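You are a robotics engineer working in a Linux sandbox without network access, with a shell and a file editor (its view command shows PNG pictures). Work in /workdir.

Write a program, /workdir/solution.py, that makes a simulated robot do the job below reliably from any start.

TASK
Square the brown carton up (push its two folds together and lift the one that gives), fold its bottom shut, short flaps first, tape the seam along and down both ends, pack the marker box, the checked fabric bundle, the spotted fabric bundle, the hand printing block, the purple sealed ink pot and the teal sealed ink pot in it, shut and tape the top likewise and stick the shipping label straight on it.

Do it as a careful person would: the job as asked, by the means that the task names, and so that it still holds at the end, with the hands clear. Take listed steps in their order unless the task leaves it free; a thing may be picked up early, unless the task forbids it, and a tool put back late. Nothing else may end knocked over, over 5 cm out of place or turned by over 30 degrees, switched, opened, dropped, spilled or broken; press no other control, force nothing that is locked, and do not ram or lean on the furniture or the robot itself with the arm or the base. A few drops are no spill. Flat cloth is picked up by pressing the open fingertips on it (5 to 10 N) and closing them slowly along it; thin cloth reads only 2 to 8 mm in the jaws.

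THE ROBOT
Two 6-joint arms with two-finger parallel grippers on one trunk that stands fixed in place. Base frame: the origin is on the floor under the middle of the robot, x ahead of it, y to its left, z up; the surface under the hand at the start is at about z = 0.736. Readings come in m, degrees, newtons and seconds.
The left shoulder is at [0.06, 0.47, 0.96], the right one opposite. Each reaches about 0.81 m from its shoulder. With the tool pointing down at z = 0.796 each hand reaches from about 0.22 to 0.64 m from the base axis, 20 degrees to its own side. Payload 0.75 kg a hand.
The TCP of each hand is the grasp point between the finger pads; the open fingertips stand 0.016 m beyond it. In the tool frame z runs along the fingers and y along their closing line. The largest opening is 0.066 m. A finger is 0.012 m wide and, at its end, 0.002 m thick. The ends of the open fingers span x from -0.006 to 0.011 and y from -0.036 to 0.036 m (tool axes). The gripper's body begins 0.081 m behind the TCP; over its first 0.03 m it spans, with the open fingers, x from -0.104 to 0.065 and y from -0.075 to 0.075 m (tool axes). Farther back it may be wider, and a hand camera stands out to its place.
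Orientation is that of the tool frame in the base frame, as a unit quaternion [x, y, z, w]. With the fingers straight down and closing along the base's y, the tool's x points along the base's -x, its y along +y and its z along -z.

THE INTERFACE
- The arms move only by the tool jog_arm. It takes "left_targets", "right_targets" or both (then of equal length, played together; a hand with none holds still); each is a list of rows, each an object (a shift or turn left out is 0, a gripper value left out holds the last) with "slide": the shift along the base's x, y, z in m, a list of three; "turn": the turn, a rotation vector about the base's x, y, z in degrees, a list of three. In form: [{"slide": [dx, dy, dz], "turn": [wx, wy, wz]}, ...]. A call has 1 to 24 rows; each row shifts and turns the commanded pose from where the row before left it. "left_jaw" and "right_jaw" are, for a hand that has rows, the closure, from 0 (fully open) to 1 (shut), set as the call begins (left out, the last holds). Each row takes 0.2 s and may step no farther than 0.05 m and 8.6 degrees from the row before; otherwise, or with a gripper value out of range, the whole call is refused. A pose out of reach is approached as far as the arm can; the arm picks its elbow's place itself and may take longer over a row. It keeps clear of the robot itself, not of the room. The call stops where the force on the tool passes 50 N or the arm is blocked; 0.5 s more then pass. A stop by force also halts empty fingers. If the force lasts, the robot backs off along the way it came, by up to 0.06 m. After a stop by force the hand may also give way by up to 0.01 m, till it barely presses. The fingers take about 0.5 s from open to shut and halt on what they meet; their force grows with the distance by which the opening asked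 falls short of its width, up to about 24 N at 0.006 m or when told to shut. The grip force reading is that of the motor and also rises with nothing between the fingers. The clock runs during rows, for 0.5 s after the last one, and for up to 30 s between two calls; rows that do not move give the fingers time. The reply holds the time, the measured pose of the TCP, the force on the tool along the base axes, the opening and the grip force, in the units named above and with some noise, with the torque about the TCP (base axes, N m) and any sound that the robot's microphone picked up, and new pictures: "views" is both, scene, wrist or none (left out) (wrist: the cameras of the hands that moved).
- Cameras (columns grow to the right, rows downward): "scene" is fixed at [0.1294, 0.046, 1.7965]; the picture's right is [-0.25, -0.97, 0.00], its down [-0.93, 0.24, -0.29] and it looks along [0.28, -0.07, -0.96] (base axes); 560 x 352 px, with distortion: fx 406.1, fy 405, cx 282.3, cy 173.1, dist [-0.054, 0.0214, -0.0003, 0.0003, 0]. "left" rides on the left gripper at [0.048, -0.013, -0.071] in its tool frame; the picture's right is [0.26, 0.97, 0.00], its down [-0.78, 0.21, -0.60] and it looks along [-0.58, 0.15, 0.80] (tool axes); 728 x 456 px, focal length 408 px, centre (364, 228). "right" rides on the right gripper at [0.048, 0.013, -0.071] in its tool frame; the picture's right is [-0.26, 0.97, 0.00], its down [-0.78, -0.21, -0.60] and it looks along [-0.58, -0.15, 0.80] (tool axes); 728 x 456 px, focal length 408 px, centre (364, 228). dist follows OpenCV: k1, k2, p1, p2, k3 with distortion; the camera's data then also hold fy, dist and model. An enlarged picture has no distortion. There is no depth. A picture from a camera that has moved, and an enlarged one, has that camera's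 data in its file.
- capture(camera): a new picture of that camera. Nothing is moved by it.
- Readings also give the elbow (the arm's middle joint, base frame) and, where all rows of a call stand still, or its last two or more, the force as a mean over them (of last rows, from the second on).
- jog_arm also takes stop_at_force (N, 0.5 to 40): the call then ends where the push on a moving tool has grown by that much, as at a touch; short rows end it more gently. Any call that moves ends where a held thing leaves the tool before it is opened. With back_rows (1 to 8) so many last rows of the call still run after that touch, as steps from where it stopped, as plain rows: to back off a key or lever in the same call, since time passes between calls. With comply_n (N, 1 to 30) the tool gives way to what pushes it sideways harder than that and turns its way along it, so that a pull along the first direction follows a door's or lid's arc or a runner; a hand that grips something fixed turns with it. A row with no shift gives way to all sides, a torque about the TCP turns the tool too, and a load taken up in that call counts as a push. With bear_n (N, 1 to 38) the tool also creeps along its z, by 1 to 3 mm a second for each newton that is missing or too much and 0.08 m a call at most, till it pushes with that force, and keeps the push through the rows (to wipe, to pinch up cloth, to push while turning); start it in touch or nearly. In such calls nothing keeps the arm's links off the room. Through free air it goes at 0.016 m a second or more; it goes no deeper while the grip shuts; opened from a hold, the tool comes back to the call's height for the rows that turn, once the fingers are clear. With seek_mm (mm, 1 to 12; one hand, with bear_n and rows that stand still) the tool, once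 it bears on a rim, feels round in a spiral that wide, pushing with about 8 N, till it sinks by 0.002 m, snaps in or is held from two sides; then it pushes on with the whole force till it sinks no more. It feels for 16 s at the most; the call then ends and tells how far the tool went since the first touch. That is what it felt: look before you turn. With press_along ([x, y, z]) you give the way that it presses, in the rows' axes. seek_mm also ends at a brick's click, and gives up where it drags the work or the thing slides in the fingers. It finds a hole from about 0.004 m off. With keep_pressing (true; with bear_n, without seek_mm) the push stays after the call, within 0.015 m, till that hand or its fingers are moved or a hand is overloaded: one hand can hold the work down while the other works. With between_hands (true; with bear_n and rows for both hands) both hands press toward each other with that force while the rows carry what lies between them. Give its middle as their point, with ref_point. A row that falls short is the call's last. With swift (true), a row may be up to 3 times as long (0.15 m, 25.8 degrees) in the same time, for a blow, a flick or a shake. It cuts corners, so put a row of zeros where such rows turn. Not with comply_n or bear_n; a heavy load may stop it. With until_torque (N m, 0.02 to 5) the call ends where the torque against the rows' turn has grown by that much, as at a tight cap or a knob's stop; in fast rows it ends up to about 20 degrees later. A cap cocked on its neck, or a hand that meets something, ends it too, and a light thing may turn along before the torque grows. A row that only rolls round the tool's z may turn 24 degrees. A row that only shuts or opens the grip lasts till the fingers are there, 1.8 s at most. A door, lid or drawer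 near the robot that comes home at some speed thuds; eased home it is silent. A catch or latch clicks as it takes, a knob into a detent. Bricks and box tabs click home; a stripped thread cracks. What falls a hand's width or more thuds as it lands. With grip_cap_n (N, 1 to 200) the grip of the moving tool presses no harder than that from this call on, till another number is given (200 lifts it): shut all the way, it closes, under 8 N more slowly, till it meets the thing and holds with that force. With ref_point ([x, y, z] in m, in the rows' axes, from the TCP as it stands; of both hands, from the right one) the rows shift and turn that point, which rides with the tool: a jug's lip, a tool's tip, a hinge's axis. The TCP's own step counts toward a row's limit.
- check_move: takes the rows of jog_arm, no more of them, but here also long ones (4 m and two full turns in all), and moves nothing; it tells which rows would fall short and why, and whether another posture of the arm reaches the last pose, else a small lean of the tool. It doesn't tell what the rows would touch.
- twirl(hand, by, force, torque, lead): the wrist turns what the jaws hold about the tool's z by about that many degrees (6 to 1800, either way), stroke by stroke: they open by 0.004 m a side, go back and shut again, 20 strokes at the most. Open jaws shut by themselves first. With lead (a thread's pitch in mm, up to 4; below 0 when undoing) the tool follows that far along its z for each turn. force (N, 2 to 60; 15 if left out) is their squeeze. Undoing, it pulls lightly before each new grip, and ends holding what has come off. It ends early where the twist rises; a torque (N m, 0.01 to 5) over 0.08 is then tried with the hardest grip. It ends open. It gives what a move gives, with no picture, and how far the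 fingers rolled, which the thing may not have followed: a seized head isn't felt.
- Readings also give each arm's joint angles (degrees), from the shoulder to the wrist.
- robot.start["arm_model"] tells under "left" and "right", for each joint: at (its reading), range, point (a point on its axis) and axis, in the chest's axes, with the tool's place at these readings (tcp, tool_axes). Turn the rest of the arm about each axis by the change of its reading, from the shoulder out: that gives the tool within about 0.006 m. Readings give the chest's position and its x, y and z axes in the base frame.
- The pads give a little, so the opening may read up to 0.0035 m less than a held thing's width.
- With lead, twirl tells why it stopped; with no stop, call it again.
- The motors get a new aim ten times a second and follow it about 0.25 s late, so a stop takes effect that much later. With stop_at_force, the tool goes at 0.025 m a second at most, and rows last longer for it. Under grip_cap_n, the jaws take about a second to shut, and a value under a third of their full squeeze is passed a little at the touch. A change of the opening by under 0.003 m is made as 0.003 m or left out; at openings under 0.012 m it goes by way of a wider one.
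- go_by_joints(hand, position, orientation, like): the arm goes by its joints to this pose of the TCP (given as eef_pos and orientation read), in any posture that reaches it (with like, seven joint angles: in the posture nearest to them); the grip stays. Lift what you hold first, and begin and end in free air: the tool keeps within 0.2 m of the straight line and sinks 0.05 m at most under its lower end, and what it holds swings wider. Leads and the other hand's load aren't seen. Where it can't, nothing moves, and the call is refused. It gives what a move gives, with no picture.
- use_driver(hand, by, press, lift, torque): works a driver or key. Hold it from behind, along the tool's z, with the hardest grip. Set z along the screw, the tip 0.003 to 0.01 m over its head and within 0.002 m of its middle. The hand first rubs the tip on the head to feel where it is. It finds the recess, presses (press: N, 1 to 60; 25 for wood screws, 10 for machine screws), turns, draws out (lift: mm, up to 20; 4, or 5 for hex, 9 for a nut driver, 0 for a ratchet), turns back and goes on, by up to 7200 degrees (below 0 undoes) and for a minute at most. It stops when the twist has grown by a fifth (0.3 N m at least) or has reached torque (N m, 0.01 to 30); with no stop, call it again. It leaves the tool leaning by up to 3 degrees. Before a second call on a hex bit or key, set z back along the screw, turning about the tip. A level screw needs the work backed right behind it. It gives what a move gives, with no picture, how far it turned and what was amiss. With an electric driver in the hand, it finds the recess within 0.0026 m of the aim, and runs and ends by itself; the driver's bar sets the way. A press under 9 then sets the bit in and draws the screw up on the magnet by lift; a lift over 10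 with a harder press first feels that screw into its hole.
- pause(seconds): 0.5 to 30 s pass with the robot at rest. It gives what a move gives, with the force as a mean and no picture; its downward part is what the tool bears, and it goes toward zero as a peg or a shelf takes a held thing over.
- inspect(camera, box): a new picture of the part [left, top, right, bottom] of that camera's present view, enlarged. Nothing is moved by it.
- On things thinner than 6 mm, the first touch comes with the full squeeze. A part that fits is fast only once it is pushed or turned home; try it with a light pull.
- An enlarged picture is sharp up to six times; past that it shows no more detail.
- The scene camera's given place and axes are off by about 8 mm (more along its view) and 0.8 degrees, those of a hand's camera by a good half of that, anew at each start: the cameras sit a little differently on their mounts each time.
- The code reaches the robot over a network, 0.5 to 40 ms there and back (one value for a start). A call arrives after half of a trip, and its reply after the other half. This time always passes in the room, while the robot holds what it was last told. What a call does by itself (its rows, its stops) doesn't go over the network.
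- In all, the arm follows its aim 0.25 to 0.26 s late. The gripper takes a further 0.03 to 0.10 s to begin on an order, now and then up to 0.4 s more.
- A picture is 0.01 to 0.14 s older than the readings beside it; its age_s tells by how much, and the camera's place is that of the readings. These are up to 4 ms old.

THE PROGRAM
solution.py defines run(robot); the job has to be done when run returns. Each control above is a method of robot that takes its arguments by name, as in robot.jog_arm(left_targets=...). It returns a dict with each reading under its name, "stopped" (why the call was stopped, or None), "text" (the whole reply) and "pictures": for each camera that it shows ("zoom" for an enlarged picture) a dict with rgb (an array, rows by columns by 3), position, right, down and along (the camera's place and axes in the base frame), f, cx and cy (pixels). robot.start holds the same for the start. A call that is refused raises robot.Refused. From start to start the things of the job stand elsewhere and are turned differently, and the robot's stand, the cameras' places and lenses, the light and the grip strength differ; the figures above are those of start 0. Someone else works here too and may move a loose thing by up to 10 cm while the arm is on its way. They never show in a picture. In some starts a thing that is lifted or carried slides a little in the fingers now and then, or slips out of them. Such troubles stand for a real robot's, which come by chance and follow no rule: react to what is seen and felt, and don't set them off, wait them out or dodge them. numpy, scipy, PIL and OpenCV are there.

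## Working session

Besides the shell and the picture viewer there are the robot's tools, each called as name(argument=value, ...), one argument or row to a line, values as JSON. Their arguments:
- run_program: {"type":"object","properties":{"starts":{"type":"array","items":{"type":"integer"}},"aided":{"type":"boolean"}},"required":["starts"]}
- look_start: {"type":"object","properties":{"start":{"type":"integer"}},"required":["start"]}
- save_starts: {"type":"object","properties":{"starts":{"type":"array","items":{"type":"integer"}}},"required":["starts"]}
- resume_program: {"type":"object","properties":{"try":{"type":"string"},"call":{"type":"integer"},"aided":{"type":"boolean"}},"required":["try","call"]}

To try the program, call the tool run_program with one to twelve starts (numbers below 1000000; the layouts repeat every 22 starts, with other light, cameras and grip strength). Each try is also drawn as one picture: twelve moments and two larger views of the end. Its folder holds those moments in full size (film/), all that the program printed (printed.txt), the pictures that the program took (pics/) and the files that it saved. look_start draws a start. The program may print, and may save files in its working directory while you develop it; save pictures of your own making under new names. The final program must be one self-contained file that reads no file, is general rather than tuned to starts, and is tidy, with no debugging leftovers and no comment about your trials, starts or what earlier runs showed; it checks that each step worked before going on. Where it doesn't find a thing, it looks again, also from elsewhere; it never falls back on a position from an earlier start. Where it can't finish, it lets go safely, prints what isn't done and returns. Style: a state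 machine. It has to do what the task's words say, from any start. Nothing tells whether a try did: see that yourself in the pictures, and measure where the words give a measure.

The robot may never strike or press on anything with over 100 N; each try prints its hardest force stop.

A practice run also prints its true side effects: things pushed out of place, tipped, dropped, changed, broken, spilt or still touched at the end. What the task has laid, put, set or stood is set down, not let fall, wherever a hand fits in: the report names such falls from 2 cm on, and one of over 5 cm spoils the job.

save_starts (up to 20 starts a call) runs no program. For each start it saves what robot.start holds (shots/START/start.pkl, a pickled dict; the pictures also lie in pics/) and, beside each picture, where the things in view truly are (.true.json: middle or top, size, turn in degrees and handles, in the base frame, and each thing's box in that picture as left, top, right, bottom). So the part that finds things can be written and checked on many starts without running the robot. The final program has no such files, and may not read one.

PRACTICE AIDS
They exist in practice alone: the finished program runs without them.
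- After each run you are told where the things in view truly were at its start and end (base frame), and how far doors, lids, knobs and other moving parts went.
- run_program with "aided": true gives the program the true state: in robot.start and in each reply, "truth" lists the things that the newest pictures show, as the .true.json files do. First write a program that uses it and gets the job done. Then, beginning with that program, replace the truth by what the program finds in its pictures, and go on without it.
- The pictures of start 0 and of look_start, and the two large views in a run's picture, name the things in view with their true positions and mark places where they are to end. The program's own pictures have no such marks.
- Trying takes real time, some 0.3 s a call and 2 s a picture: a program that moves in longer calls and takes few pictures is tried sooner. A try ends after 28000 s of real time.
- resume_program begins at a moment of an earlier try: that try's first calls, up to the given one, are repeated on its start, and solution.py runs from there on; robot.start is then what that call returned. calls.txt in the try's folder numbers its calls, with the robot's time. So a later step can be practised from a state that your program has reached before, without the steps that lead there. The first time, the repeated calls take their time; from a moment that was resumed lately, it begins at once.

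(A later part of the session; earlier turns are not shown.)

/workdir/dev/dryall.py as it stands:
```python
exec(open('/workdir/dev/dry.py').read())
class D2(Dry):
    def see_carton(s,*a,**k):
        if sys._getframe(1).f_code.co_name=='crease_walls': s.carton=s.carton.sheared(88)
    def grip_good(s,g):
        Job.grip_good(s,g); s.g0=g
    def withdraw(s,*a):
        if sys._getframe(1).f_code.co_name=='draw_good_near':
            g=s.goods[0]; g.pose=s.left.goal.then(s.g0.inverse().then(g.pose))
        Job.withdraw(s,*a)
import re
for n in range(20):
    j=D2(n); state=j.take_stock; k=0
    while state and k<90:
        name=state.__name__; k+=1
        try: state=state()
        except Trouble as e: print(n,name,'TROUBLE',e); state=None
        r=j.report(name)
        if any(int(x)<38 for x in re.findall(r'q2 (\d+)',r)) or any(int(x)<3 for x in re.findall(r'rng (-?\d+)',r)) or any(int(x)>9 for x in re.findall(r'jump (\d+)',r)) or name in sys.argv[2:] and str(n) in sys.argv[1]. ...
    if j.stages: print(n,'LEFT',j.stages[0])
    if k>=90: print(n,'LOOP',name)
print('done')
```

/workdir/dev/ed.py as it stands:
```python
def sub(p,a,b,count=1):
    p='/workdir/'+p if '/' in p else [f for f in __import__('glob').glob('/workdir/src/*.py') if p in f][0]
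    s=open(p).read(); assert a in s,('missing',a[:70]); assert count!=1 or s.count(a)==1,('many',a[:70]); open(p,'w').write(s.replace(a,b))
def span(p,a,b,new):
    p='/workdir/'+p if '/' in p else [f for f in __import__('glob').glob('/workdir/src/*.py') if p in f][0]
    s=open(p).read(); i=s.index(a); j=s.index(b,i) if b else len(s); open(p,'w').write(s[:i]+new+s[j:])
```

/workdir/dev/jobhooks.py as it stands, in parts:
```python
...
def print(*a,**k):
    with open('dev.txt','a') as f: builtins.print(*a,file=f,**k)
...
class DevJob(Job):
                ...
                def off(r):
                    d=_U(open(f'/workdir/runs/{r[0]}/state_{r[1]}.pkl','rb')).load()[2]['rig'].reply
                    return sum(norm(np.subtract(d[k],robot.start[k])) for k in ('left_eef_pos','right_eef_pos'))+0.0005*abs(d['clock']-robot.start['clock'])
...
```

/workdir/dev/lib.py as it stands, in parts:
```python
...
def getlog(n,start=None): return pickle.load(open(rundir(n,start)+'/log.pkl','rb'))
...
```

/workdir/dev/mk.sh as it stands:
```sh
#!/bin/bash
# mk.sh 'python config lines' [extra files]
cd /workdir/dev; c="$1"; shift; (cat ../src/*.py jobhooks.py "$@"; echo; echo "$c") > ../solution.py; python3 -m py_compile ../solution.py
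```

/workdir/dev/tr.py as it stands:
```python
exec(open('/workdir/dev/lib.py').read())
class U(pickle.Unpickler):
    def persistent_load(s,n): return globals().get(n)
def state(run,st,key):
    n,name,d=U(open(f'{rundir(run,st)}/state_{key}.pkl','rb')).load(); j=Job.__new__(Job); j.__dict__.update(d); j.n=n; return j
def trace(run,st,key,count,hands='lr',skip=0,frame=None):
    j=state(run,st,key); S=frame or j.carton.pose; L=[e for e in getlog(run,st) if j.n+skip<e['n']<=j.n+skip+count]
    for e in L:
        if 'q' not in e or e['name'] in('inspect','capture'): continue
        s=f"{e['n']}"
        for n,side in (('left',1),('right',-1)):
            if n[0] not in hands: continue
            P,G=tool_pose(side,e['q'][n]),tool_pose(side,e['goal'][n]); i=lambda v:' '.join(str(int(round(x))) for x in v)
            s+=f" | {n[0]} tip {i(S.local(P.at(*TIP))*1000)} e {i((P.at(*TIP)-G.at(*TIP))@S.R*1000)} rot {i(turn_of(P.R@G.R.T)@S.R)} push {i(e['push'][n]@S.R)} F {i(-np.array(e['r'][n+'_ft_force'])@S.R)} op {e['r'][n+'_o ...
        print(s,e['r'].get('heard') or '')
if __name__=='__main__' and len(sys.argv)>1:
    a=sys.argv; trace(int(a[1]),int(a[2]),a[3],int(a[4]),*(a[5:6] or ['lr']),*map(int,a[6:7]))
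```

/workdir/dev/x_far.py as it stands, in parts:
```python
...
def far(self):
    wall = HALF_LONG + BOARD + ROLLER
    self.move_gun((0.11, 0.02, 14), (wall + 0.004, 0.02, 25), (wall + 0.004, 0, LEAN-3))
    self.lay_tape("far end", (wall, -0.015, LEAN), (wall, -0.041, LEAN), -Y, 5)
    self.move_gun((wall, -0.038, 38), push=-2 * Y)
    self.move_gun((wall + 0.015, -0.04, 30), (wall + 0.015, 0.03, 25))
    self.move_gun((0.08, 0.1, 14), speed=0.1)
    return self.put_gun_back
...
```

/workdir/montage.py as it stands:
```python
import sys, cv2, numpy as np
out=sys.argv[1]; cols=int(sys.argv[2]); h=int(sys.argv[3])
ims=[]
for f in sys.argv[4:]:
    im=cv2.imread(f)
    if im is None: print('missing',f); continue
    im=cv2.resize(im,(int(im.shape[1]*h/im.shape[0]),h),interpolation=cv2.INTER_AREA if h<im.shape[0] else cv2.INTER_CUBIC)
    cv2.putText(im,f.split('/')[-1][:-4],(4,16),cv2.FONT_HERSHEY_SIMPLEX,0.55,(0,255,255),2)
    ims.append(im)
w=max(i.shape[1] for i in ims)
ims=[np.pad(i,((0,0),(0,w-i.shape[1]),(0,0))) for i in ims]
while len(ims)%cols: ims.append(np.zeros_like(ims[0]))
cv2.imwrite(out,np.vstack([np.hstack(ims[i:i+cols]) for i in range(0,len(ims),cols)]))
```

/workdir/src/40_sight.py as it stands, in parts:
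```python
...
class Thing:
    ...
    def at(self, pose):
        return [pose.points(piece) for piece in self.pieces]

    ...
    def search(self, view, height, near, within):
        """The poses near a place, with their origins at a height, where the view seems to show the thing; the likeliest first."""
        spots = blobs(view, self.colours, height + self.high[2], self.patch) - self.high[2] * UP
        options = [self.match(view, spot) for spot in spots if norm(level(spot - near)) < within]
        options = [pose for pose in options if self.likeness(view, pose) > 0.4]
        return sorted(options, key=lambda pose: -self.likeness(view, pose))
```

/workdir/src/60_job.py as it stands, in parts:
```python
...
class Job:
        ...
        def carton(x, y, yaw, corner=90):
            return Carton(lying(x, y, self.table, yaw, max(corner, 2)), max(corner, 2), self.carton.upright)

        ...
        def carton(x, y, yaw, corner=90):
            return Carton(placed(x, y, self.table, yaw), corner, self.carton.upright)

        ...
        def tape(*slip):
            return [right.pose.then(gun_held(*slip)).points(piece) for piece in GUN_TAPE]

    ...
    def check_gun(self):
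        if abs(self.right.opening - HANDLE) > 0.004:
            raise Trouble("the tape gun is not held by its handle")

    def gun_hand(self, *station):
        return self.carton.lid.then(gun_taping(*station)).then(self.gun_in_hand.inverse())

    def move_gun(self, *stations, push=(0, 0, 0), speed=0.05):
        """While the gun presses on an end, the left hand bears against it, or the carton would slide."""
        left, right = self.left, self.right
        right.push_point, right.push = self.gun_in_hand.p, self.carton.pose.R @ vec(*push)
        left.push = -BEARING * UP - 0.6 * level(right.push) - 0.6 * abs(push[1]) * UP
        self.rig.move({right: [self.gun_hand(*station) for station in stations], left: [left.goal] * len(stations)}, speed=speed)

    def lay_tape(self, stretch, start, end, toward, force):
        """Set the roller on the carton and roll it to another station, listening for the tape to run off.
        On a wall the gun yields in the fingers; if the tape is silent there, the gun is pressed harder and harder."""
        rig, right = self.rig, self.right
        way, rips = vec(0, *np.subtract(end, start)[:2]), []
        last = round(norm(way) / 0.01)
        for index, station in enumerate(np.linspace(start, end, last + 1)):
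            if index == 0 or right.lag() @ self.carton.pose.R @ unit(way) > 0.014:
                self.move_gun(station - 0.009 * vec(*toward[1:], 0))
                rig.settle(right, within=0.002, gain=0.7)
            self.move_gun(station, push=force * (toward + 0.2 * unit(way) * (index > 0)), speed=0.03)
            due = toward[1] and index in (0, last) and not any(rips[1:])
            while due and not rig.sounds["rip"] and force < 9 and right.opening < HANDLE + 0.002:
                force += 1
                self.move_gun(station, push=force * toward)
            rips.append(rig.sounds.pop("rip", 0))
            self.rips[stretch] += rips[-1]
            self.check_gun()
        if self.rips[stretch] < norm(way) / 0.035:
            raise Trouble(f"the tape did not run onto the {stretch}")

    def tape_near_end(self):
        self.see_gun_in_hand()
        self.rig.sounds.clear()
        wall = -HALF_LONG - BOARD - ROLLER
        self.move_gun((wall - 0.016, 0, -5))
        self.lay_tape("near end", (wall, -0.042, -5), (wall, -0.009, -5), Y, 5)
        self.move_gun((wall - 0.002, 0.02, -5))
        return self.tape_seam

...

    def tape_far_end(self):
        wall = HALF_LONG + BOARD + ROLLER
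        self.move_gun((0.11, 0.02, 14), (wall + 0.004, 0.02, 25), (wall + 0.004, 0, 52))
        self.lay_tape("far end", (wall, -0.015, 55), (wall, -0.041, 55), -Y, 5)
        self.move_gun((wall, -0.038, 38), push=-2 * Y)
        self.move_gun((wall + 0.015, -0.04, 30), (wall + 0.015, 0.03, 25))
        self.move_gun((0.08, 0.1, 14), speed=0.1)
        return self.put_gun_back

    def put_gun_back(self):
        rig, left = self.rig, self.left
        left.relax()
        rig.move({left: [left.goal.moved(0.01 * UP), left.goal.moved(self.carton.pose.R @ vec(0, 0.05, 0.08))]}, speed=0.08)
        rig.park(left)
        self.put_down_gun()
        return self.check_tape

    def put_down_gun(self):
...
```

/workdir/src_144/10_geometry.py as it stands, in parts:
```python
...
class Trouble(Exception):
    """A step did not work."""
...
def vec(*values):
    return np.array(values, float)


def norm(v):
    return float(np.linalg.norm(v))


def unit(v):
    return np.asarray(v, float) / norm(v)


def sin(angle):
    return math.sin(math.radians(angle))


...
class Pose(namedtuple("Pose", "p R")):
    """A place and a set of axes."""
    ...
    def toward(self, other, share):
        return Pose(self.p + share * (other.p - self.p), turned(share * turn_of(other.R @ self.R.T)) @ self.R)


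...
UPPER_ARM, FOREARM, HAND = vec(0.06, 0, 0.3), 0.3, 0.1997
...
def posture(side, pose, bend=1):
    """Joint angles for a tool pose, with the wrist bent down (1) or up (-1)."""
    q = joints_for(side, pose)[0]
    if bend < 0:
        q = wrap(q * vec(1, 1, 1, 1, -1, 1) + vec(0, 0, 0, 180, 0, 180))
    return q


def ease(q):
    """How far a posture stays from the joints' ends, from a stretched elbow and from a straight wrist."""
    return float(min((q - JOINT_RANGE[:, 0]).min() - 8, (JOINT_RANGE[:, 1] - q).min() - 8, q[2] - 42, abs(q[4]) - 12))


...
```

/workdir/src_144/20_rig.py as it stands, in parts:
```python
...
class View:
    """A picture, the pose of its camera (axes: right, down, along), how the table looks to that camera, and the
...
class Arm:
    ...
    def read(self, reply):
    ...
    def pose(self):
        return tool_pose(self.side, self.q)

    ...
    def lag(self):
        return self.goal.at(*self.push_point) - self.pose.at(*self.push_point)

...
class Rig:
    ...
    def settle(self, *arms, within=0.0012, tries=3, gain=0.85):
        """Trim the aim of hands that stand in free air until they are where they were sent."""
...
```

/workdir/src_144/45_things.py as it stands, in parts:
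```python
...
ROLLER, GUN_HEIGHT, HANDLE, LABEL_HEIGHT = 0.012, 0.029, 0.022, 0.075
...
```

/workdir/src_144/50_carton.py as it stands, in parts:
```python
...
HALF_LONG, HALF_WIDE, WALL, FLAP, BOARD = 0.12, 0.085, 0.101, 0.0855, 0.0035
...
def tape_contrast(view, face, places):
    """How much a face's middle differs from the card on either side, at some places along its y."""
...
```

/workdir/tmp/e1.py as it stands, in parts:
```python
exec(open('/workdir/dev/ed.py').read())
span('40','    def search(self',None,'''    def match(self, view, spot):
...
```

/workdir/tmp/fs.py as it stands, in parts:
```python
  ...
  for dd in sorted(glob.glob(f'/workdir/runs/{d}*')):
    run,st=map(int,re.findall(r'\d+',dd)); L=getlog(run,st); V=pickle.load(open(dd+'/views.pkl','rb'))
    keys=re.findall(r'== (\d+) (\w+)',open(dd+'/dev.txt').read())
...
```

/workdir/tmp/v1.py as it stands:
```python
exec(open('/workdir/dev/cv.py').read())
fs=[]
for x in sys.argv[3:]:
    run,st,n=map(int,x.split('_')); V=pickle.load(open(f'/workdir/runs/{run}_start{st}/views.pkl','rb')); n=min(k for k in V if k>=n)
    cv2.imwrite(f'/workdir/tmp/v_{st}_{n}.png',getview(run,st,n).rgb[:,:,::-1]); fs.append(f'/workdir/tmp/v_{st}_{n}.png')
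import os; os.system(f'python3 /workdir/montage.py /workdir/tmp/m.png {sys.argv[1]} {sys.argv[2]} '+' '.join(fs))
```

resume_program(
  try="144_start1005",
  call=724,
  aided=true,
)

```text
start 1005: the program ran to its end; ended at 1090 s after 19 calls; force stops 0; side effects: kit carton front top is still touched; kit gun is still touched; picture: runs/146_start1005/film.png
truly, at the start (base frame, m): brown carton middle [0.468, 0.003, 0.737], turned -96.0 degrees; marker box middle [0.664, 0.209, 0.745], turned -100.0 degrees; brown carton inside top [0.423, 0.007, 0.823], turned -96.0 degrees; checked fabric bundle middle [0.417, 0.299, 0.751], turned -91.0 degrees; spotted fabric bundle middle [0.561, 0.285, 0.751], turned -91.0 degrees; hand printing block middle [0.561, 0.184, 0.756], turned -88.0 degrees; sealed ink pot middle [0.382, 0.202, 0.755], turned -76.0 degrees; sealed ink pot middle [0.472, 0.193, 0.755], turned -76.0 degrees; shipping label middle [0.41, -0.534, 0.81], turned -96.0 degrees; brown carton front bottom flap middle [0.374, 0.012, 0.737], turned to 0.0 degrees (shut 90.0, open 0.0); brown carton back bottom flap middle [0.358, -0.157, 0.747], turned to 0.0 degrees (shut 90.0, open 0.0); brown carton left bottom flap middle [0.382, 0.046, 0.744], turned to 0.0 degrees (shut 90.0, open 0.0); brown carton left wall middle [0.471, 0.038, 0.744], turned to 2.0 degrees (shut 90.0, open 0.0); brown carton back wall middle [0.451, -0.166, 0.747], turned to 178.0 degrees (shut 90.0, open 0.0); brown carton left top flap middle [0.561, 0.029, 0.744], turned to 0.0 degrees (shut 90.0, open 0.0); brown carton front top flap middle [0.561, -0.007, 0.737], turned to 0.0 degrees (shut 90.0, open 0.0)
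truly, at the end (base frame, m): brown carton middle [0.467, 0.032, 0.787], turned -38.0 degrees; shipping label middle [0.41, -0.534, 0.81], turned -96.0 degrees; brown carton front top flap middle [0.44, -0.002, 0.838], turned to 90.3 degrees (shut 90.0, open 0.0); red tape gun middle [0.224, 0.102, 0.915], turned -47.0 degrees; brown carton left top flap middle [0.353, 0.013, 0.834], turned to 90.0 degrees (shut 90.0, open 0.0); brown carton back top flap middle [0.388, -0.071, 0.838], turned to 90.2 degrees (shut 90.0, open 0.0); brown carton left wall middle [0.318, 0.039, 0.787], turned to 89.1 degrees (shut 90.0, open 0.0); brown carton right top flap middle [0.475, -0.086, 0.834], turned to 90.0 degrees (shut 90.0, open 0.0); brown carton back wall middle [0.361, -0.105, 0.787], turned to 90.9 degrees (shut 90.0, open 0.0); brown carton right wall middle [0.509, -0.112, 0.787], turned to 89.1 degrees (shut 90.0, open 0.0); leaflet middle [0.821, -0.072, 0.868], turned -96.0 degrees
truly, parts that move: brown carton front bottom flap turns from 90 (shut) to 0 (open) degrees: 0 at the start, 0 to 0 on the way, 0 at the end; brown carton back bottom flap turns from 90 (shut) to 0 (open) degrees: 0 at the start, 0 to 0 on the way, 0 at the end; brown carton left bottom flap turns from 90 (shut) to 0 (open) degrees: 0 at the start, 0 to 0 on the way, 0 at the end; brown carton left wall turns from 90 (shut) to 0 (open) degrees: 2 at the start, 2 to 89.1 on the way, 89.1 at the end; brown carton back wall turns from 90 (shut) to 0 (open) degrees: 178 at the start, 90.9 to 178 on the way, 90.9 at the end; brown carton left top flap turns from 90 (shut) to 0 (open) degrees: 0 at the start, 0 to 90 on the way, 90 at the end; brown carton front top flap turns from 90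 (shut) to 0 (open) degrees: 0 at the start, 0 to 90.3 on the way, 90.3 at the end; brown carton back top flap turns from 90 (shut) to 0 (open) degrees: 90.3 at the start, 90.2 to 90.3 on the way, 90.2 at the end
```

```bash
cd /workdir; cat $(ls -d runs/* | tail -1)/dev.txt; dev/mk.sh "LEAN=72; RESUME=('144_start1005','tape_far_end1','creep'); STOP='REVIEW put_gun_back1'" x_far.py
```

```text
== 724 tap t=1072 k=0.58
   725 [140.   0.  52.] N0 [ -3. 143.  -5.] foot -14 skew -1 89 op 22.0 c [88.  0.] 
   726 [145. -12.  55.] N0 [ -2. 148. -17.] foot -26 skew -1 89 op 22.0 c [88.  0.] 
   728 [136. -12.  55.] N3 [ -1. 134. -13.] foot -26 skew -1 89 op 22.1 c [88.  0.] 
   729 [145. -12.  55.] N0 [ -1. 143. -12.] foot -25 skew -1 90 op 22.1 c [88.  0.] 
   730 [136. -12.  55.] N4 [  1. 126. -13.] foot -34 skew -3 89 op 23.0 c [88.  0.] 
   731 [145. -12.  55.] N0 [ -2. 143. -12.] foot -33 skew -2 90 op 23.0 c [88.  0.] 
   732 [136. -12.  55.] N5 [ -0. 117. -10.] foot -38 skew -5 90 op 24.3 c [88.  0.] rip
   733 [145. -36.  55.] N0 [ -1. 144. -33.] foot -61 skew -4 90 op 24.1 c [88.  0.] 
   735 [136. -36.  55.] N3 [  1. 117. -40.] foot -67 skew -6 90 op 24.1 c [88.  0.] 
   736 [145. -36.  55.] N0 [ -1. 144. -39.] foot -67 skew -4 90 op 24.1 c [88.  0.] 
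   737 [136. -36.  55.] N4 [  1. 115. -39.] foot -67 skew -7 90 op 24.5 c [88.  0.] 
   738 [145. -36.  55.] N0 [ -1. 146. -36.] foot -65 skew -5 90 op 24.5 c [88.  0.] 
   739 [136. -36.  55.] N5 [ -1. 112. -36.] foot -68 skew -9 89 op 24.8 c [88.  0.] 
   740 [145. -36.  55.] N0 [ -4. 146. -36.] foot -67 skew -6 90 op 24.8 c [88.  0.] 
   741 [136. -36.  55.] N6 [ -0. 108. -37.] foot -71 skew -11 89 op 25.6 c [88.  0.] snap
   742 [145. -36.  55.] N0 [ -1. 143. -35.] foot -69 skew -8 90 op 25.4 c [88.  0.] 
       
end 743
```

resume_program(
  try="144_start1005",
  call=724,
  aided=true,
)

```text
start 1005: the program ran to its end; ended at 1086 s after 10 calls; force stops 0; side effects: kit carton front top is still touched; kit gun is still touched; picture: runs/147_start1005/film.png
truly, at the start (base frame, m): brown carton middle [0.468, 0.003, 0.737], turned -96.0 degrees; marker box middle [0.664, 0.209, 0.745], turned -100.0 degrees; brown carton inside top [0.423, 0.007, 0.823], turned -96.0 degrees; checked fabric bundle middle [0.417, 0.299, 0.751], turned -91.0 degrees; spotted fabric bundle middle [0.561, 0.285, 0.751], turned -91.0 degrees; hand printing block middle [0.561, 0.184, 0.756], turned -88.0 degrees; sealed ink pot middle [0.382, 0.202, 0.755], turned -76.0 degrees; sealed ink pot middle [0.472, 0.193, 0.755], turned -76.0 degrees; shipping label middle [0.41, -0.534, 0.81], turned -96.0 degrees; brown carton front bottom flap middle [0.374, 0.012, 0.737], turned to 0.0 degrees (shut 90.0, open 0.0); brown carton back bottom flap middle [0.358, -0.157, 0.747], turned to 0.0 degrees (shut 90.0, open 0.0); brown carton left bottom flap middle [0.382, 0.046, 0.744], turned to 0.0 degrees (shut 90.0, open 0.0); brown carton left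 wall middle [0.471, 0.038, 0.744], turned to 2.0 degrees (shut 90.0, open 0.0); brown carton back wall middle [0.451, -0.166, 0.747], turned to 178.0 degrees (shut 90.0, open 0.0); brown carton left top flap middle [0.561, 0.029, 0.744], turned to 0.0 degrees (shut 90.0, open 0.0); brown carton front top flap middle [0.561, -0.007, 0.737], turned to 0.0 degrees (shut 90.0, open 0.0)
truly, at the end (base frame, m): brown carton middle [0.467, 0.032, 0.787], turned -39.0 degrees; shipping label middle [0.41, -0.534, 0.81], turned -96.0 degrees; brown carton front top flap middle [0.44, -0.002, 0.838], turned to 90.3 degrees (shut 90.0, open 0.0); red tape gun middle [0.212, 0.124, 0.897], turned -40.0 degrees; brown carton left top flap middle [0.353, 0.013, 0.834], turned to 90.0 degrees (shut 90.0, open 0.0); brown carton back top flap middle [0.387, -0.071, 0.838], turned to 90.2 degrees (shut 90.0, open 0.0); brown carton left wall middle [0.319, 0.04, 0.787], turned to 89.1 degrees (shut 90.0, open 0.0); brown carton right top flap middle [0.474, -0.087, 0.834], turned to 90.0 degrees (shut 90.0, open 0.0); brown carton back wall middle [0.36, -0.105, 0.787], turned to 90.9 degrees (shut 90.0, open 0.0); leaflet middle [0.821, -0.072, 0.868], turned -96.0 degrees
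truly, parts that move: brown carton front bottom flap turns from 90 (shut) to 0 (open) degrees: 0 at the start, 0 to 0 on the way, 0 at the end; brown carton back bottom flap turns from 90 (shut) to 0 (open) degrees: 0 at the start, 0 to 0 on the way, 0 at the end; brown carton left bottom flap turns from 90 (shut) to 0 (open) degrees: 0 at the start, 0 to 0 on the way, 0 at the end; brown carton left wall turns from 90 (shut) to 0 (open) degrees: 2 at the start, 2 to 89.1 on the way, 89.1 at the end; brown carton back wall turns from 90 (shut) to 0 (open) degrees: 178 at the start, 90.9 to 178 on the way, 90.9 at the end; brown carton left top flap turns from 90 (shut) to 0 (open) degrees: 0 at the start, 0 to 90 on the way, 90 at the end; brown carton front top flap turns from 90 (shut) to 0 (open) degrees: 0 at the start, 0 to 90.3 on the way, 90.3 at the end; brown carton back top flap turns from 90 (shut) to 0 (open) degrees: 90.3 at the start, 90.2 to 90.3 on the way, 90.2 at the end
```

```bash
cd /workdir; cat $(ls -d runs/* | tail -1)/dev.txt
```

```text
== 724 creep t=1072 k=0.58
   726 [140.   0.  69.] N0 [ -4. 142.  -7.] foot -14 skew -1 89 op 22.0 c [88.  0.] 
   727 [145. -12.  72.] N0 [ -3. 146. -19.] foot -25 skew -1 89 op 22.0 c [88.  0.] 
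   729 [136. -12.  72.] N1 [  0. 137. -16.] foot -23 skew -0 89 op 22.0 c [88.  0.] 
   730 [136. -12.  72.] N2 [  0. 137. -16.] foot -24 skew -0 89 op 22.0 c [88.  0.] 
   731 [136. -12.  72.] N3 [  0. 137. -16.] foot -24 skew -0 89 op 22.0 c [88.  0.] 
   732 [136. -12.  72.] N4 [ -0. 136. -15.] foot -24 skew -0 90 op 22.0 c [88.  0.] rip
   733 [145. -36.  72.] N0 [  2. 140. -32.] foot -41 skew -1 90 op 22.0 c [88.  0.] 
734 NOTE right hand out of reach, approached as far as the arm can: row 1 (row 1: the arm would meet the robot's body; short by 0.003 m and 0.0 degrees)
creep: a pose was out of reach
== 734 review_flaps t=1086 k=0.58
end 734
```

```bash
cd /workdir && python3 - <<'EOF'
exec(open('/workdir/dev/ed.py').read())
span('60','    def lay_tape(self','    def tape_near_end','''    def lay_tape(self, stretch, start, end, toward, force):
        """Set the roller on the carton and roll it to another station, listening for the tape to run off.
        On a wall the gun yields in the fingers; if the tape is silent there, the gun is pressed harder and harder."""
        rig, right = self.rig, self.right
        way, rips, snug = vec(0, *np.subtract(end, start)[:2]), [], right.opening
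        last = round(norm(way) / 0.01)

        def press(y, z, lean, push):
            sunk = 10 * max(right.opening - snug, 0) * sin(lean)  # The roller sinks as the handle pries the fingers apart.
            self.move_gun((y, z + sunk, lean), push=push, speed=0.03)

        for index, station in enumerate(np.linspace(start, end, last + 1)):
            if index == 0 or right.lag() @ self.carton.pose.R @ unit(way) > 0.014:
                self.move_gun(station - 0.009 * vec(*toward[1:], 0))
                rig.settle(right, within=0.002, gain=0.7)
            press(*station, force * (toward + 0.2 * unit(way) * (index > 0)))
            due = toward[1] and index in (0, last) and not any(rips[1:])
            while due and not rig.sounds["rip"] and force < 9 and right.opening < HANDLE + 0.0025:
                force += 1
                press(*station, force * toward)
            rips.append(rig.sounds.pop("rip", 0))
            self.rips[stretch] += rips[-1]
            self.check_gun()
        if self.rips[stretch] < norm(way) / 0.035:
            raise Trouble(f"the tape did not run onto the {stretch}")

''')
span('60','    def tape_far_end(self','        self.move_gun((wall, -0.038, 38)','''    def tape_far_end(self):
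        """Roll down the end, and tip the blade into the tape. The more squarely the gun points at the wall, the harder
        it can press; but the wrist has to stay above the trunk."""
        wall = HALF_LONG + BOARD + ROLLER

        def station(z):
            def fits(lean):
                hand = self.gun_hand(wall + 0.009, z, lean)
                q = posture(-1, hand, -1)
                return hand.at(0, 0, -HAND)[2] > 0.95 and ease(q) > 0 and q[2] > 50

            return wall, z, max(filter(fits, range(55, 73)), default=55)

        start, end = station(-0.013), station(-0.04)
        self.move_gun((0.11, 0.02, 14), (wall + 0.004, 0.02, 25), (wall + 0.004, 0, start[2] - 3))
        self.lay_tape("far end", start, end, -Y, 5)
''')
EOF
python3 - <<'EOF'
exec(open('/workdir/dev/cv.py').read())
for r in (145,147):
    print([(e['n'],int(norm(e['r']['right_ft_force'])),int(e['q']['right'][2])) for e in getlog(r,1005)[:14] if 'q' in e and 'right_ft_force' in e['r']])
EOF
dev/mk.sh "RESUME=[('144_start1005','tape_far_end1'),('144_start1095','tape_far_end1')]; STOP='REVIEW take_label'" x_far.py
```

```text
[(725, 16, 77), (726, 19, 58), (727, 21, 55), (728, 19, 54), (729, 24, 57), (730, 5, 57), (731, 5, 58), (732, 4, 58), (733, 6, 58), (734, 4, 58), (735, 8, 58), (736, 20, 79), (737, 12, 78), (738, 10, 79)]
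[(725, 16, 76), (726, 20, 53), (727, 22, 49), (728, 19, 48), (729, 29, 52), (730, 8, 52), (731, 23, 52), (732, 21, 53), (733, 23, 48), (734, 2, 48)]
```

resume_program(
  try="144_start1005",
  call=724,
  aided=true,
)

```text
start 1005: the program ran to its end; ended at 1134 s after 36 calls; force stops 0; side effects: none; picture: runs/148_start1005/film.png
truly, at the start (base frame, m): brown carton middle [0.468, 0.003, 0.737], turned -96.0 degrees; marker box middle [0.664, 0.209, 0.745], turned -100.0 degrees; brown carton inside top [0.423, 0.007, 0.823], turned -96.0 degrees; checked fabric bundle middle [0.417, 0.299, 0.751], turned -91.0 degrees; spotted fabric bundle middle [0.561, 0.285, 0.751], turned -91.0 degrees; hand printing block middle [0.561, 0.184, 0.756], turned -88.0 degrees; sealed ink pot middle [0.382, 0.202, 0.755], turned -76.0 degrees; sealed ink pot middle [0.472, 0.193, 0.755], turned -76.0 degrees; shipping label middle [0.41, -0.534, 0.81], turned -96.0 degrees; brown carton front bottom flap middle [0.374, 0.012, 0.737], turned to 0.0 degrees (shut 90.0, open 0.0); brown carton back bottom flap middle [0.358, -0.157, 0.747], turned to 0.0 degrees (shut 90.0, open 0.0); brown carton left bottom flap middle [0.382, 0.046, 0.744], turned to 0.0 degrees (shut 90.0, open 0.0); brown carton left wall middle [0.471, 0.038, 0.744], turned to 2.0 degrees (shut 90.0, open 0.0); brown carton back wall middle [0.451, -0.166, 0.747], turned to 178.0 degrees (shut 90.0, open 0.0); brown carton left top flap middle [0.561, 0.029, 0.744], turned to 0.0 degrees (shut 90.0, open 0.0); brown carton front top flap middle [0.561, -0.007, 0.737], turned to 0.0 degrees (shut 90.0, open 0.0)
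truly, at the end (base frame, m): brown carton middle [0.463, 0.037, 0.787], turned -38.0 degrees; shipping label middle [0.41, -0.534, 0.81], turned -96.0 degrees; label feeder middle [0.436, -0.537, 0.772], turned -96.0 degrees; red tape gun middle [0.466, -0.386, 0.764], turned -2.0 degrees
truly, parts that move: brown carton front bottom flap turns from 90 (shut) to 0 (open) degrees: 0 at the start, 0 to 0 on the way, 0 at the end; brown carton back bottom flap turns from 90 (shut) to 0 (open) degrees: 0 at the start, 0 to 0 on the way, 0 at the end; brown carton left bottom flap turns from 90 (shut) to 0 (open) degrees: 0 at the start, 0 to 89.7 on the way, 89.7 at the end; brown carton left wall turns from 90 (shut) to 0 (open) degrees: 2 at the start, 2 to 89.1 on the way, 89.1 at the end; brown carton back wall turns from 90 (shut) to 0 (open) degrees: 178 at the start, 90.9 to 178 on the way, 90.9 at the end; brown carton left top flap turns from 90 (shut) to 0 (open) degrees: 0 at the start, 0 to 90 on the way, 90 at the end; brown carton front top flap turns from 90 (shut) to 0 (open) degrees: 0 at the start, 0 to 90.3 on the way, 90.3 at the end; brown carton back top flap turns from 90 (shut) to 0 (open) degrees: 90.3 at the start, 90.2 to 90.3 on the way, 90.2 at the end
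```

```bash
cd /workdir; cat $(ls -d runs/* | tail -1)/dev.txt
```

```text
('144_start1005', 'tape_far_end1')
== 724 tape_far_end1 t=1072 k=0.58
   726 [140.   0.  68.] N0 [ -3. 142.  -6.] foot -14 skew -1 89 op 22.0 c [88.  0.] 
   727 [145. -13.  71.] N0 [ -2. 146. -20.] foot -27 skew -1 89 op 22.0 c [88.  0.] 
   730 [136. -13.  71.] N5 [ -0. 135. -11.] foot -22 skew -1 90 op 22.1 c [88.  0.] rip
   731 [136. -21.  69.] N5 [ -1. 134. -23.] foot -36 skew -2 90 op 22.3 c [88.  0.] 
   732 [136. -28.  68.] N5 [ -1. 132. -29.] foot -43 skew -3 90 op 22.5 c [88.  0.] 
   733 [136. -35.  66.] N5 [ -1. 132. -37.] foot -52 skew -3 90 op 22.7 c [88.  0.] 
   734 [136. -34.  66.] N6 [ -1. 129. -35.] foot -55 skew -4 90 op 23.0 c [88.  0.] 
   735 [136. -31.  66.] N7 [  0. 122. -31.] foot -59 skew -7 91 op 24.1 c [88.  0.] 
   736 [136. -21.  66.] N8 [ -1. 113. -20.] foot -58 skew -12 91 op 25.2 c [88.  0.] 
   far end rips 1 snaps 0 calls 10 [ -1. 113. -20.]
   737 [136. -38.  38.] N2 [  2. 120. -36.] foot -59 skew -5 89 op 24.7 c [88.  0.] snap
   738 [151.  30.  25.] N0 [  0. 148.  27.] foot 12 skew 3 91 op 23.9 c [88.  0.] 
   739 [ 80. 100.  14.] N0 [-2. 72. 98.] foot 88 skew 3 90 op 23.0 c [88.  0.] 
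== 739 put_gun_back1 t=1095 k=0.58
== 755 check_tape1 t=1126 k=0.58
      card 0.95 hid 0.00 table 0.015   756  seen [ 0.41  -0.032] 52 th 90/None err [ 0. -1.  3.] -0.1 t90 
      contrast 0.42 0.53
      contrast 0.67 0.67
      contrast 0.13 0.13
== 760 take_label t=1134 k=0.58
end 760
```

```bash
cd /workdir && python3 - <<'EOF'
exec(open('/workdir/dev/ed.py').read())
span('60','    def lay_tape(self','    def tape_near_end','''    def lay_tape(self, stretch, start, end, toward, force):
        """Set the roller on the carton and roll it to another station, listening for the tape to run off.
        On a wall the gun yields in the fingers; if the tape is silent there, it is dabbed on harder and harder."""
        rig, right = self.rig, self.right
        way, rips, snug = vec(0, *np.subtract(end, start)[:2]), [], right.opening
        last, off = round(norm(way) / 0.01), -0.009 * vec(*toward[1:], 0)

        def roll(y, z, lean, **options):
            sunk = 10 * max(right.opening - snug, 0) * sin(lean)  # The roller sinks as the handle pries the fingers apart.
            self.move_gun((y, z + sunk, lean), **options)

        for index, station in enumerate(np.linspace(start, end, last + 1)):
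            if index == 0 or right.lag() @ self.carton.pose.R @ unit(way) > 0.014:
                roll(*station + off)
                rig.settle(right, within=0.002, gain=0.7)
            roll(*station, push=force * (toward + 0.2 * unit(way) * (index > 0)), speed=0.03)
            due = toward[1] and index in (0, last) and not any(rips[1:])
            while due and not rig.sounds["rip"] and force < 8 and right.opening < HANDLE + 0.0025:
                force += 0.5
                roll(*station + off)
                roll(*station, push=force * toward)
            rips.append(rig.sounds.pop("rip", 0))
            self.rips[stretch] += rips[-1]
            self.check_gun()
        if self.rips[stretch] < norm(way) / 0.035:
            raise Trouble(f"the tape did not run onto the {stretch}")

''')
sub('60','station(-0.013), station(-0.04)','station(-0.013), station(-0.039)')
EOF
dev/mk.sh "RESUME=[('144_start1005','tape_far_end1'),('144_start1095','tape_far_end1')]; STOP='REVIEW take_label'" x_far.py
```

```text
(no output)
```

resume_program(
  try="144_start1005",
  call=724,
  aided=true,
)

```text
start 1005: the program ran to its end; ended at 1133 s after 34 calls; force stops 0; side effects: none; picture: runs/149_start1005/film.png
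truly, at the start (base frame, m): brown carton middle [0.468, 0.003, 0.737], turned -96.0 degrees; marker box middle [0.664, 0.209, 0.745], turned -100.0 degrees; brown carton inside top [0.423, 0.007, 0.823], turned -96.0 degrees; checked fabric bundle middle [0.417, 0.299, 0.751], turned -91.0 degrees; spotted fabric bundle middle [0.561, 0.285, 0.751], turned -91.0 degrees; hand printing block middle [0.561, 0.184, 0.756], turned -88.0 degrees; sealed ink pot middle [0.382, 0.202, 0.755], turned -76.0 degrees; sealed ink pot middle [0.472, 0.193, 0.755], turned -76.0 degrees; shipping label middle [0.41, -0.534, 0.81], turned -96.0 degrees; brown carton front bottom flap middle [0.374, 0.012, 0.737], turned to 0.0 degrees (shut 90.0, open 0.0); brown carton back bottom flap middle [0.358, -0.157, 0.747], turned to 0.0 degrees (shut 90.0, open 0.0); brown carton left bottom flap middle [0.382, 0.046, 0.744], turned to 0.0 degrees (shut 90.0, open 0.0); brown carton left wall middle [0.471, 0.038, 0.744], turned to 2.0 degrees (shut 90.0, open 0.0); brown carton back wall middle [0.451, -0.166, 0.747], turned to 178.0 degrees (shut 90.0, open 0.0); brown carton left top flap middle [0.561, 0.029, 0.744], turned to 0.0 degrees (shut 90.0, open 0.0); brown carton front top flap middle [0.561, -0.007, 0.737], turned to 0.0 degrees (shut 90.0, open 0.0)
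truly, at the end (base frame, m): brown carton middle [0.462, 0.038, 0.787], turned -37.0 degrees; shipping label middle [0.41, -0.534, 0.81], turned -96.0 degrees; label feeder middle [0.436, -0.537, 0.772], turned -96.0 degrees; red tape gun middle [0.465, -0.385, 0.764], turned -3.0 degrees
truly, parts that move: brown carton front bottom flap turns from 90 (shut) to 0 (open) degrees: 0 at the start, 0 to 0 on the way, 0 at the end; brown carton back bottom flap turns from 90 (shut) to 0 (open) degrees: 0 at the start, 0 to 0 on the way, 0 at the end; brown carton left bottom flap turns from 90 (shut) to 0 (open) degrees: 0 at the start, 0 to 89.7 on the way, 89.7 at the end; brown carton left wall turns from 90 (shut) to 0 (open) degrees: 2 at the start, 2 to 89.1 on the way, 89.1 at the end; brown carton back wall turns from 90 (shut) to 0 (open) degrees: 178 at the start, 90.9 to 178 on the way, 90.9 at the end; brown carton left top flap turns from 90 (shut) to 0 (open) degrees: 0 at the start, 0 to 90 on the way, 90 at the end; brown carton front top flap turns from 90 (shut) to 0 (open) degrees: 0 at the start, 0 to 90.3 on the way, 90.3 at the end; brown carton back top flap turns from 90 (shut) to 0 (open) degrees: 90.3 at the start, 90.2 to 90.3 on the way, 90.2 at the end
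```

```bash
cd /workdir; cat $(ls -d runs/* | tail -1)/dev.txt; python3 dev/dryall.py 99 | tail
```

```text
('144_start1005', 'tape_far_end1')
== 724 tape_far_end1 t=1072 k=0.58
   726 [140.   0.  68.] N0 [ -3. 142.  -6.] foot -14 skew -1 89 op 22.0 c [88.  0.] 
   727 [145. -13.  71.] N0 [ -2. 145. -20.] foot -26 skew -1 89 op 22.0 c [88.  0.] 
   729 [136. -13.  71.] N5 [ -1. 133. -14.] foot -28 skew -2 90 op 22.5 c [88.  0.] rip
   730 [136. -17.  70.] N5 [ -0. 132. -22.] foot -37 skew -2 90 op 22.5 c [88.  0.] 
   731 [136. -26.  68.] N5 [ -2. 132. -30.] foot -45 skew -3 90 op 22.5 c [88.  0.] 
   732 [136. -34.  67.] N5 [ -2. 131. -38.] foot -55 skew -3 90 op 22.7 c [88.  0.] 
   733 [145. -33.  67.] N0 [  0. 142. -34.] foot -50 skew -3 90 op 22.7 c [88.  0.] 
   734 [136. -33.  67.] N6 [ -0. 123. -34.] foot -60 skew -7 90 op 23.8 c [88.  0.] 
   735 [145. -22.  67.] N0 [ -1. 145. -23.] foot -50 skew -6 91 op 23.8 c [88.  0.] 
   736 [136. -22.  67.] N6 [ -1. 116. -26.] foot -58 skew -11 90 op 24.7 c [88.  0.] 
   far end rips 1 snaps 0 calls 10 [ -1. 116. -26.]
   737 [136. -38.  38.] N2 [ -0. 120. -38.] foot -59 skew -10 87 op 24.3 c [88.  0.] 
   738 [151.  30.  25.] N0 [ -1. 149.  28.] foot 13 skew 2 90 op 23.8 c [89.  1.] 
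   739 [ 80. 100.  14.] N0 [-0. 74. 96.] foot 86 skew 3 90 op 22.7 c [89.  1.] snap
== 739 put_gun_back1 t=1095 k=0.58
== 753 check_tape1 t=1125 k=0.58
      card 0.95 hid 0.00 table 0.016   754  seen [ 0.41  -0.033] 53 th 90/None err [ 0. -2.  3.] 0.0 t90 
      contrast 0.41 0.53
      contrast 0.66 0.68
      contrast 0.14 0.15
== 758 take_label t=1133 k=0.58
end 758
13 stand_up       t=360 | R q2 18 q4 12 rng 7 jump 8
13 stow_good      t=481 | L q2 36 q4 83 rng 12 jump 4
done
```

```bash
cd /workdir && grep -n "^def tape_contrast" -A14 src/50_carton.py; cat > tmp/tl.py <<'EOF'
exec(open('/workdir/dev/cv.py').read())
import re
for r in sys.argv[1:]:
 for d in sorted(glob.glob('/workdir/runs/%s*'%r)):
    run,st=map(int,d.split('/')[-1].split('_start')); V=pickle.load(open(d+'/views.pkl','rb')); txt=open(d+'/dev.txt').read(); s=f'{run} {st}'
    for m in re.finditer(r'== (\d+) (check_tape\d?)',txt):
        n=int(m[1]); j=state(run,st,re.search(r'== \d+ (\w+)',txt[m.end():])[1]); s+='  |'
        for k in sorted(V):
            if n<k<n+6 and V[k]['cam']!='zoom':
                dv=V[k]; v=View(dict(dv['pic'],rgb=cv2.imdecode(dv['png'],1)),Pose(*dv['pose']),dv['tint']); side=1 if dv['cam']=='left' else -1
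                zs=np.arange(0.01,0.062,0.002); c=tape_contrast(v,j.carton.end(side),zs); bad=np.flatnonzero(c<0.5*np.median(c[:5]))
                s+=f" {'far' if side>0 else 'near'} {zs[bad[0]]*1000 if len(bad) else 99:.0f} ({re.findall(('far' if side>0 else 'near')+r' end rips (\d+)',txt[:m.start()])[-1:]})".replace("['",'').replace("']",'')
    print(s)
EOF
python3 tmp/tl.py 145 148 149 144 136
```

```text
165:def tape_contrast(view, face, places):
166-    """How much a face's middle differs from the card on either side, at some places along its y."""
167-    def shade(y, low, high):
168-        points = [(side * x, y + along, 0) for side in (1, -1) for x in np.linspace(low, high, 6) for along in (-0.003, 0, 0.003)]
169-        return np.median(view.shades_at(face.points(points)), axis=0)
170-
171-    return np.array([norm(shade(y, 0.004, 0.014) - shade(y, 0.042, 0.065)) for y in places])
172-
173-
174-def at_ends(side, pivot, gap=0.0):
175-    """A hand's pose with its shut fingers on an end wall; their ends only grip when they meet it nearly square."""
176-    outward = side * Y
177-    return pivot.then(touching((HALF_LONG + BOARD + gap) * outward, outward, pitched(-outward, 83)))
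178-
179-
145 1005  | far 42 (1) near 99 ([])
148 1005  | far 42 (1) near 99 ([])
149 1005  | far 42 (1) near 99 ([])
144 1002  | far 60 (2) near 60 (2)  | far 99 (3) near 99 (3)
144 1005  | far 40 (1) near 99 (2)
144 1015  | far 60 (2) near 58 (2)  | far 99 (2) near 99 (2)
144 1037  | far 42 (2) near 58 (2)
144 1043  | far 60 (2) near 56 (2)  | far 99 (2) near 99 (2)
144 1047  | far 38 (2) near 99 (2)
144 1052  | far 99 (3) near 58 (2)
144 1062  | far 58 (2) near 42 (3)  | far 99 (2) near 44 (2)
144 1090  | far 99 (2) near 60 (3)  | far 99 (3) near 99 (2)
144 1095  | far 60 (2) near 60 (2)
144 41  | far 60 (2) near 60 (2)  | far 99 (3) near 99 (2)
144 52  | far 99 (2) near 56 (4)  | far 99 (2) near 36 (2)
136 41  | far 60 (2) near 99 (2)
136 42  | far 60 (2) near 99 (2)  | far 99 (2) near 42 (2)
136 43  | far 42 (1) near 60 (3)  | far 99 (2) near 99 (3)
136 44  | far 58 (2) near 60 (2)  | far 99 (2) near 99 (3)
136 45  | far 60 (2) near 99 (3)  | far 99 (2) near 99 (2)
136 46  | far 58 (2) near 60 (2)  | far 99 (2) near 99 (2)
136 47  | far 42 (2) near 60 (2)  | far 99 (2) near 99 (2)
136 48  | far 60 (2) near 99 (2)  | far 44 (2) near 99 (2)
136 49  | far 60 (2) near 99 (2)  | far 99 (3) near 99 (2)
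136 50  | far 60 (2) near 60 (2)  | far 99 (3) near 99 (2)
136 51  | far 60 (2) near 60 (2)  | far 99 (3) near 42 (2)
136 52  |  |
```

```bash
cd /workdir && cat >> dev/x_far.py <<'EOF'
def deep(self):
    wall = HALF_LONG + BOARD + ROLLER
    self.move_gun((0.11, 0.02, 14), (wall + 0.004, 0.02, 25), (wall + 0.004, 0, 68))
    self.move_gun((wall+0.009,-0.013,71)); self.rig.settle(self.right,within=0.002,gain=0.7)
    for z,l,F in SEQ: self.move_gun((wall+0.009*(F==0),z,l),push=-F*Y,speed=0.03)
    self.move_gun((wall, -0.042, 38), push=-2 * Y)
    self.move_gun((wall + 0.015, -0.04, 30), (wall + 0.015, 0.03, 25))
    self.move_gun((0.08, 0.1, 14), speed=0.1)
    return self.put_gun_back
DevJob.deep=deep
EOF
dev/mk.sh "SEQ=[(-0.013,71,2),(-0.042,65,2),(-0.042,65,3),(-0.042,65,4),(-0.042,65,5),(-0.04,65,6)]; RESUME=('144_start1005','tape_far_end1','deep'); STOP='REVIEW take_label'" x_far.py
```

```text
(no output)
```

resume_program(
  try="144_start1005",
  call=724,
  aided=true,
)

```text
start 1005: the program ran to its end; ended at 1133 s after 34 calls; force stops 0; side effects: none; picture: runs/150_start1005/film.png
truly, at the start (base frame, m): brown carton middle [0.468, 0.003, 0.737], turned -96.0 degrees; marker box middle [0.664, 0.209, 0.745], turned -100.0 degrees; brown carton inside top [0.423, 0.007, 0.823], turned -96.0 degrees; checked fabric bundle middle [0.417, 0.299, 0.751], turned -91.0 degrees; spotted fabric bundle middle [0.561, 0.285, 0.751], turned -91.0 degrees; hand printing block middle [0.561, 0.184, 0.756], turned -88.0 degrees; sealed ink pot middle [0.382, 0.202, 0.755], turned -76.0 degrees; sealed ink pot middle [0.472, 0.193, 0.755], turned -76.0 degrees; shipping label middle [0.41, -0.534, 0.81], turned -96.0 degrees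; brown carton front bottom flap middle [0.374, 0.012, 0.737], turned to 0.0 degrees (shut 90.0, open 0.0); brown carton back bottom flap middle [0.358, -0.157, 0.747], turned to 0.0 degrees (shut 90.0, open 0.0); brown carton left bottom flap middle [0.382, 0.046, 0.744], turned to 0.0 degrees (shut 90.0, open 0.0); brown carton left wall middle [0.471, 0.038, 0.744], turned to 2.0 degrees (shut 90.0, open 0.0); brown carton back wall middle [0.451, -0.166, 0.747], turned to 178.0 degrees (shut 90.0, open 0.0); brown carton left top flap middle [0.561, 0.029, 0.744], turned to 0.0 degrees (shut 90.0, open 0.0); brown carton front top flap middle [0.561, -0.007, 0.737], turned to 0.0 degrees (shut 90.0, open 0.0)
truly, at the end (base frame, m): brown carton middle [0.463, 0.037, 0.787], turned -38.0 degrees; shipping label middle [0.41, -0.534, 0.81], turned -96.0 degrees; label feeder middle [0.436, -0.537, 0.772], turned -96.0 degrees; red tape gun middle [0.467, -0.385, 0.764], turned -3.0 degrees
truly, parts that move: brown carton front bottom flap turns from 90 (shut) to 0 (open) degrees: 0 at the start, 0 to 0 on the way, 0 at the end; brown carton back bottom flap turns from 90 (shut) to 0 (open) degrees: 0 at the start, 0 to 0 on the way, 0 at the end; brown carton left bottom flap turns from 90 (shut) to 0 (open) degrees: 0 at the start, 0 to 89.7 on the way, 89.7 at the end; brown carton left wall turns from 90 (shut) to 0 (open) degrees: 2 at the start, 2 to 89.1 on the way, 89.1 at the end; brown carton back wall turns from 90 (shut) to 0 (open) degrees: 178 at the start, 90.9 to 178 on the way, 90.9 at the end; brown carton left top flap turns from 90 (shut) to 0 (open) degrees: 0 at the start, 0 to 90 on the way, 90 at the end; brown carton front top flap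 turns from 90 (shut) to 0 (open) degrees: 0 at the start, 0 to 90.3 on the way, 90.3 at the end; brown carton back top flap turns from 90 (shut) to 0 (open) degrees: 90.3 at the start, 90.2 to 90.3 on the way, 90.2 at the end
```

```bash
cd /workdir; head -16 $(ls -d runs/* | tail -1)/dev.txt; python3 tmp/tl.py 150
```

```text
== 724 deep t=1072 k=0.58
   726 [140.   0.  68.] N0 [ -3. 142.  -6.] foot -14 skew -1 89 op 22.0 c [88.  0.] 
   727 [145. -13.  71.] N0 [ -3. 147. -21.] foot -28 skew -1 89 op 22.0 c [88.  0.] 
   730 [136. -13.  71.] N2 [ -0. 137. -16.] foot -23 skew -0 89 op 22.0 c [88.  0.] 
   731 [136. -42.  65.] N2 [ -2. 137. -43.] foot -51 skew -0 89 op 22.0 c [88.  0.] 
   732 [136. -42.  65.] N3 [ -2. 136. -44.] foot -53 skew -0 89 op 22.0 c [88.  0.] 
   733 [136. -42.  65.] N4 [ -2. 135. -43.] foot -54 skew -0 89 op 22.1 c [88.  0.] 
   734 [136. -42.  65.] N5 [ -1. 130. -44.] foot -62 skew -3 90 op 23.0 c [88.  0.] 
   735 [136. -40.  65.] N6 [ -1. 124. -41.] foot -67 skew -6 91 op 23.8 c [88.  0.] 
   736 [136. -42.  38.] N2 [  1. 121. -41.] foot -62 skew -9 88 op 23.8 c [88.  0.] 
   737 [151.  30.  25.] N0 [ -1. 146.  27.] foot 13 skew 2 90 op 23.2 c [88.  0.] 
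   738 [ 80. 100.  14.] N0 [-1. 73. 95.] foot 85 skew 2 90 op 23.0 c [88.  0.] 
== 738 put_gun_back1 t=1095 k=0.58
== 753 check_tape1 t=1126 k=0.58
      card 0.95 hid 0.00 table 0.015   754  seen [ 0.409 -0.032] 52 th 90/None err [-1. -1.  3.] 0.0 t90 
      contrast 0.41 0.53
150 1005  | far 22 ([]) near 99 ([])
```

```bash
cd /workdir && tail -7 runs/150_start1005/dev.txt; python3 tmp/v1.py 2 300 150_1005_754 150_1005_756
```

```text
== 753 check_tape1 t=1126 k=0.58
      card 0.95 hid 0.00 table 0.015   754  seen [ 0.409 -0.032] 52 th 90/None err [-1. -1.  3.] 0.0 t90 
      contrast 0.41 0.53
      contrast 0.03 0.04
      contrast 0.13 0.14
== 758 take_label t=1133 k=0.58
end 758
```

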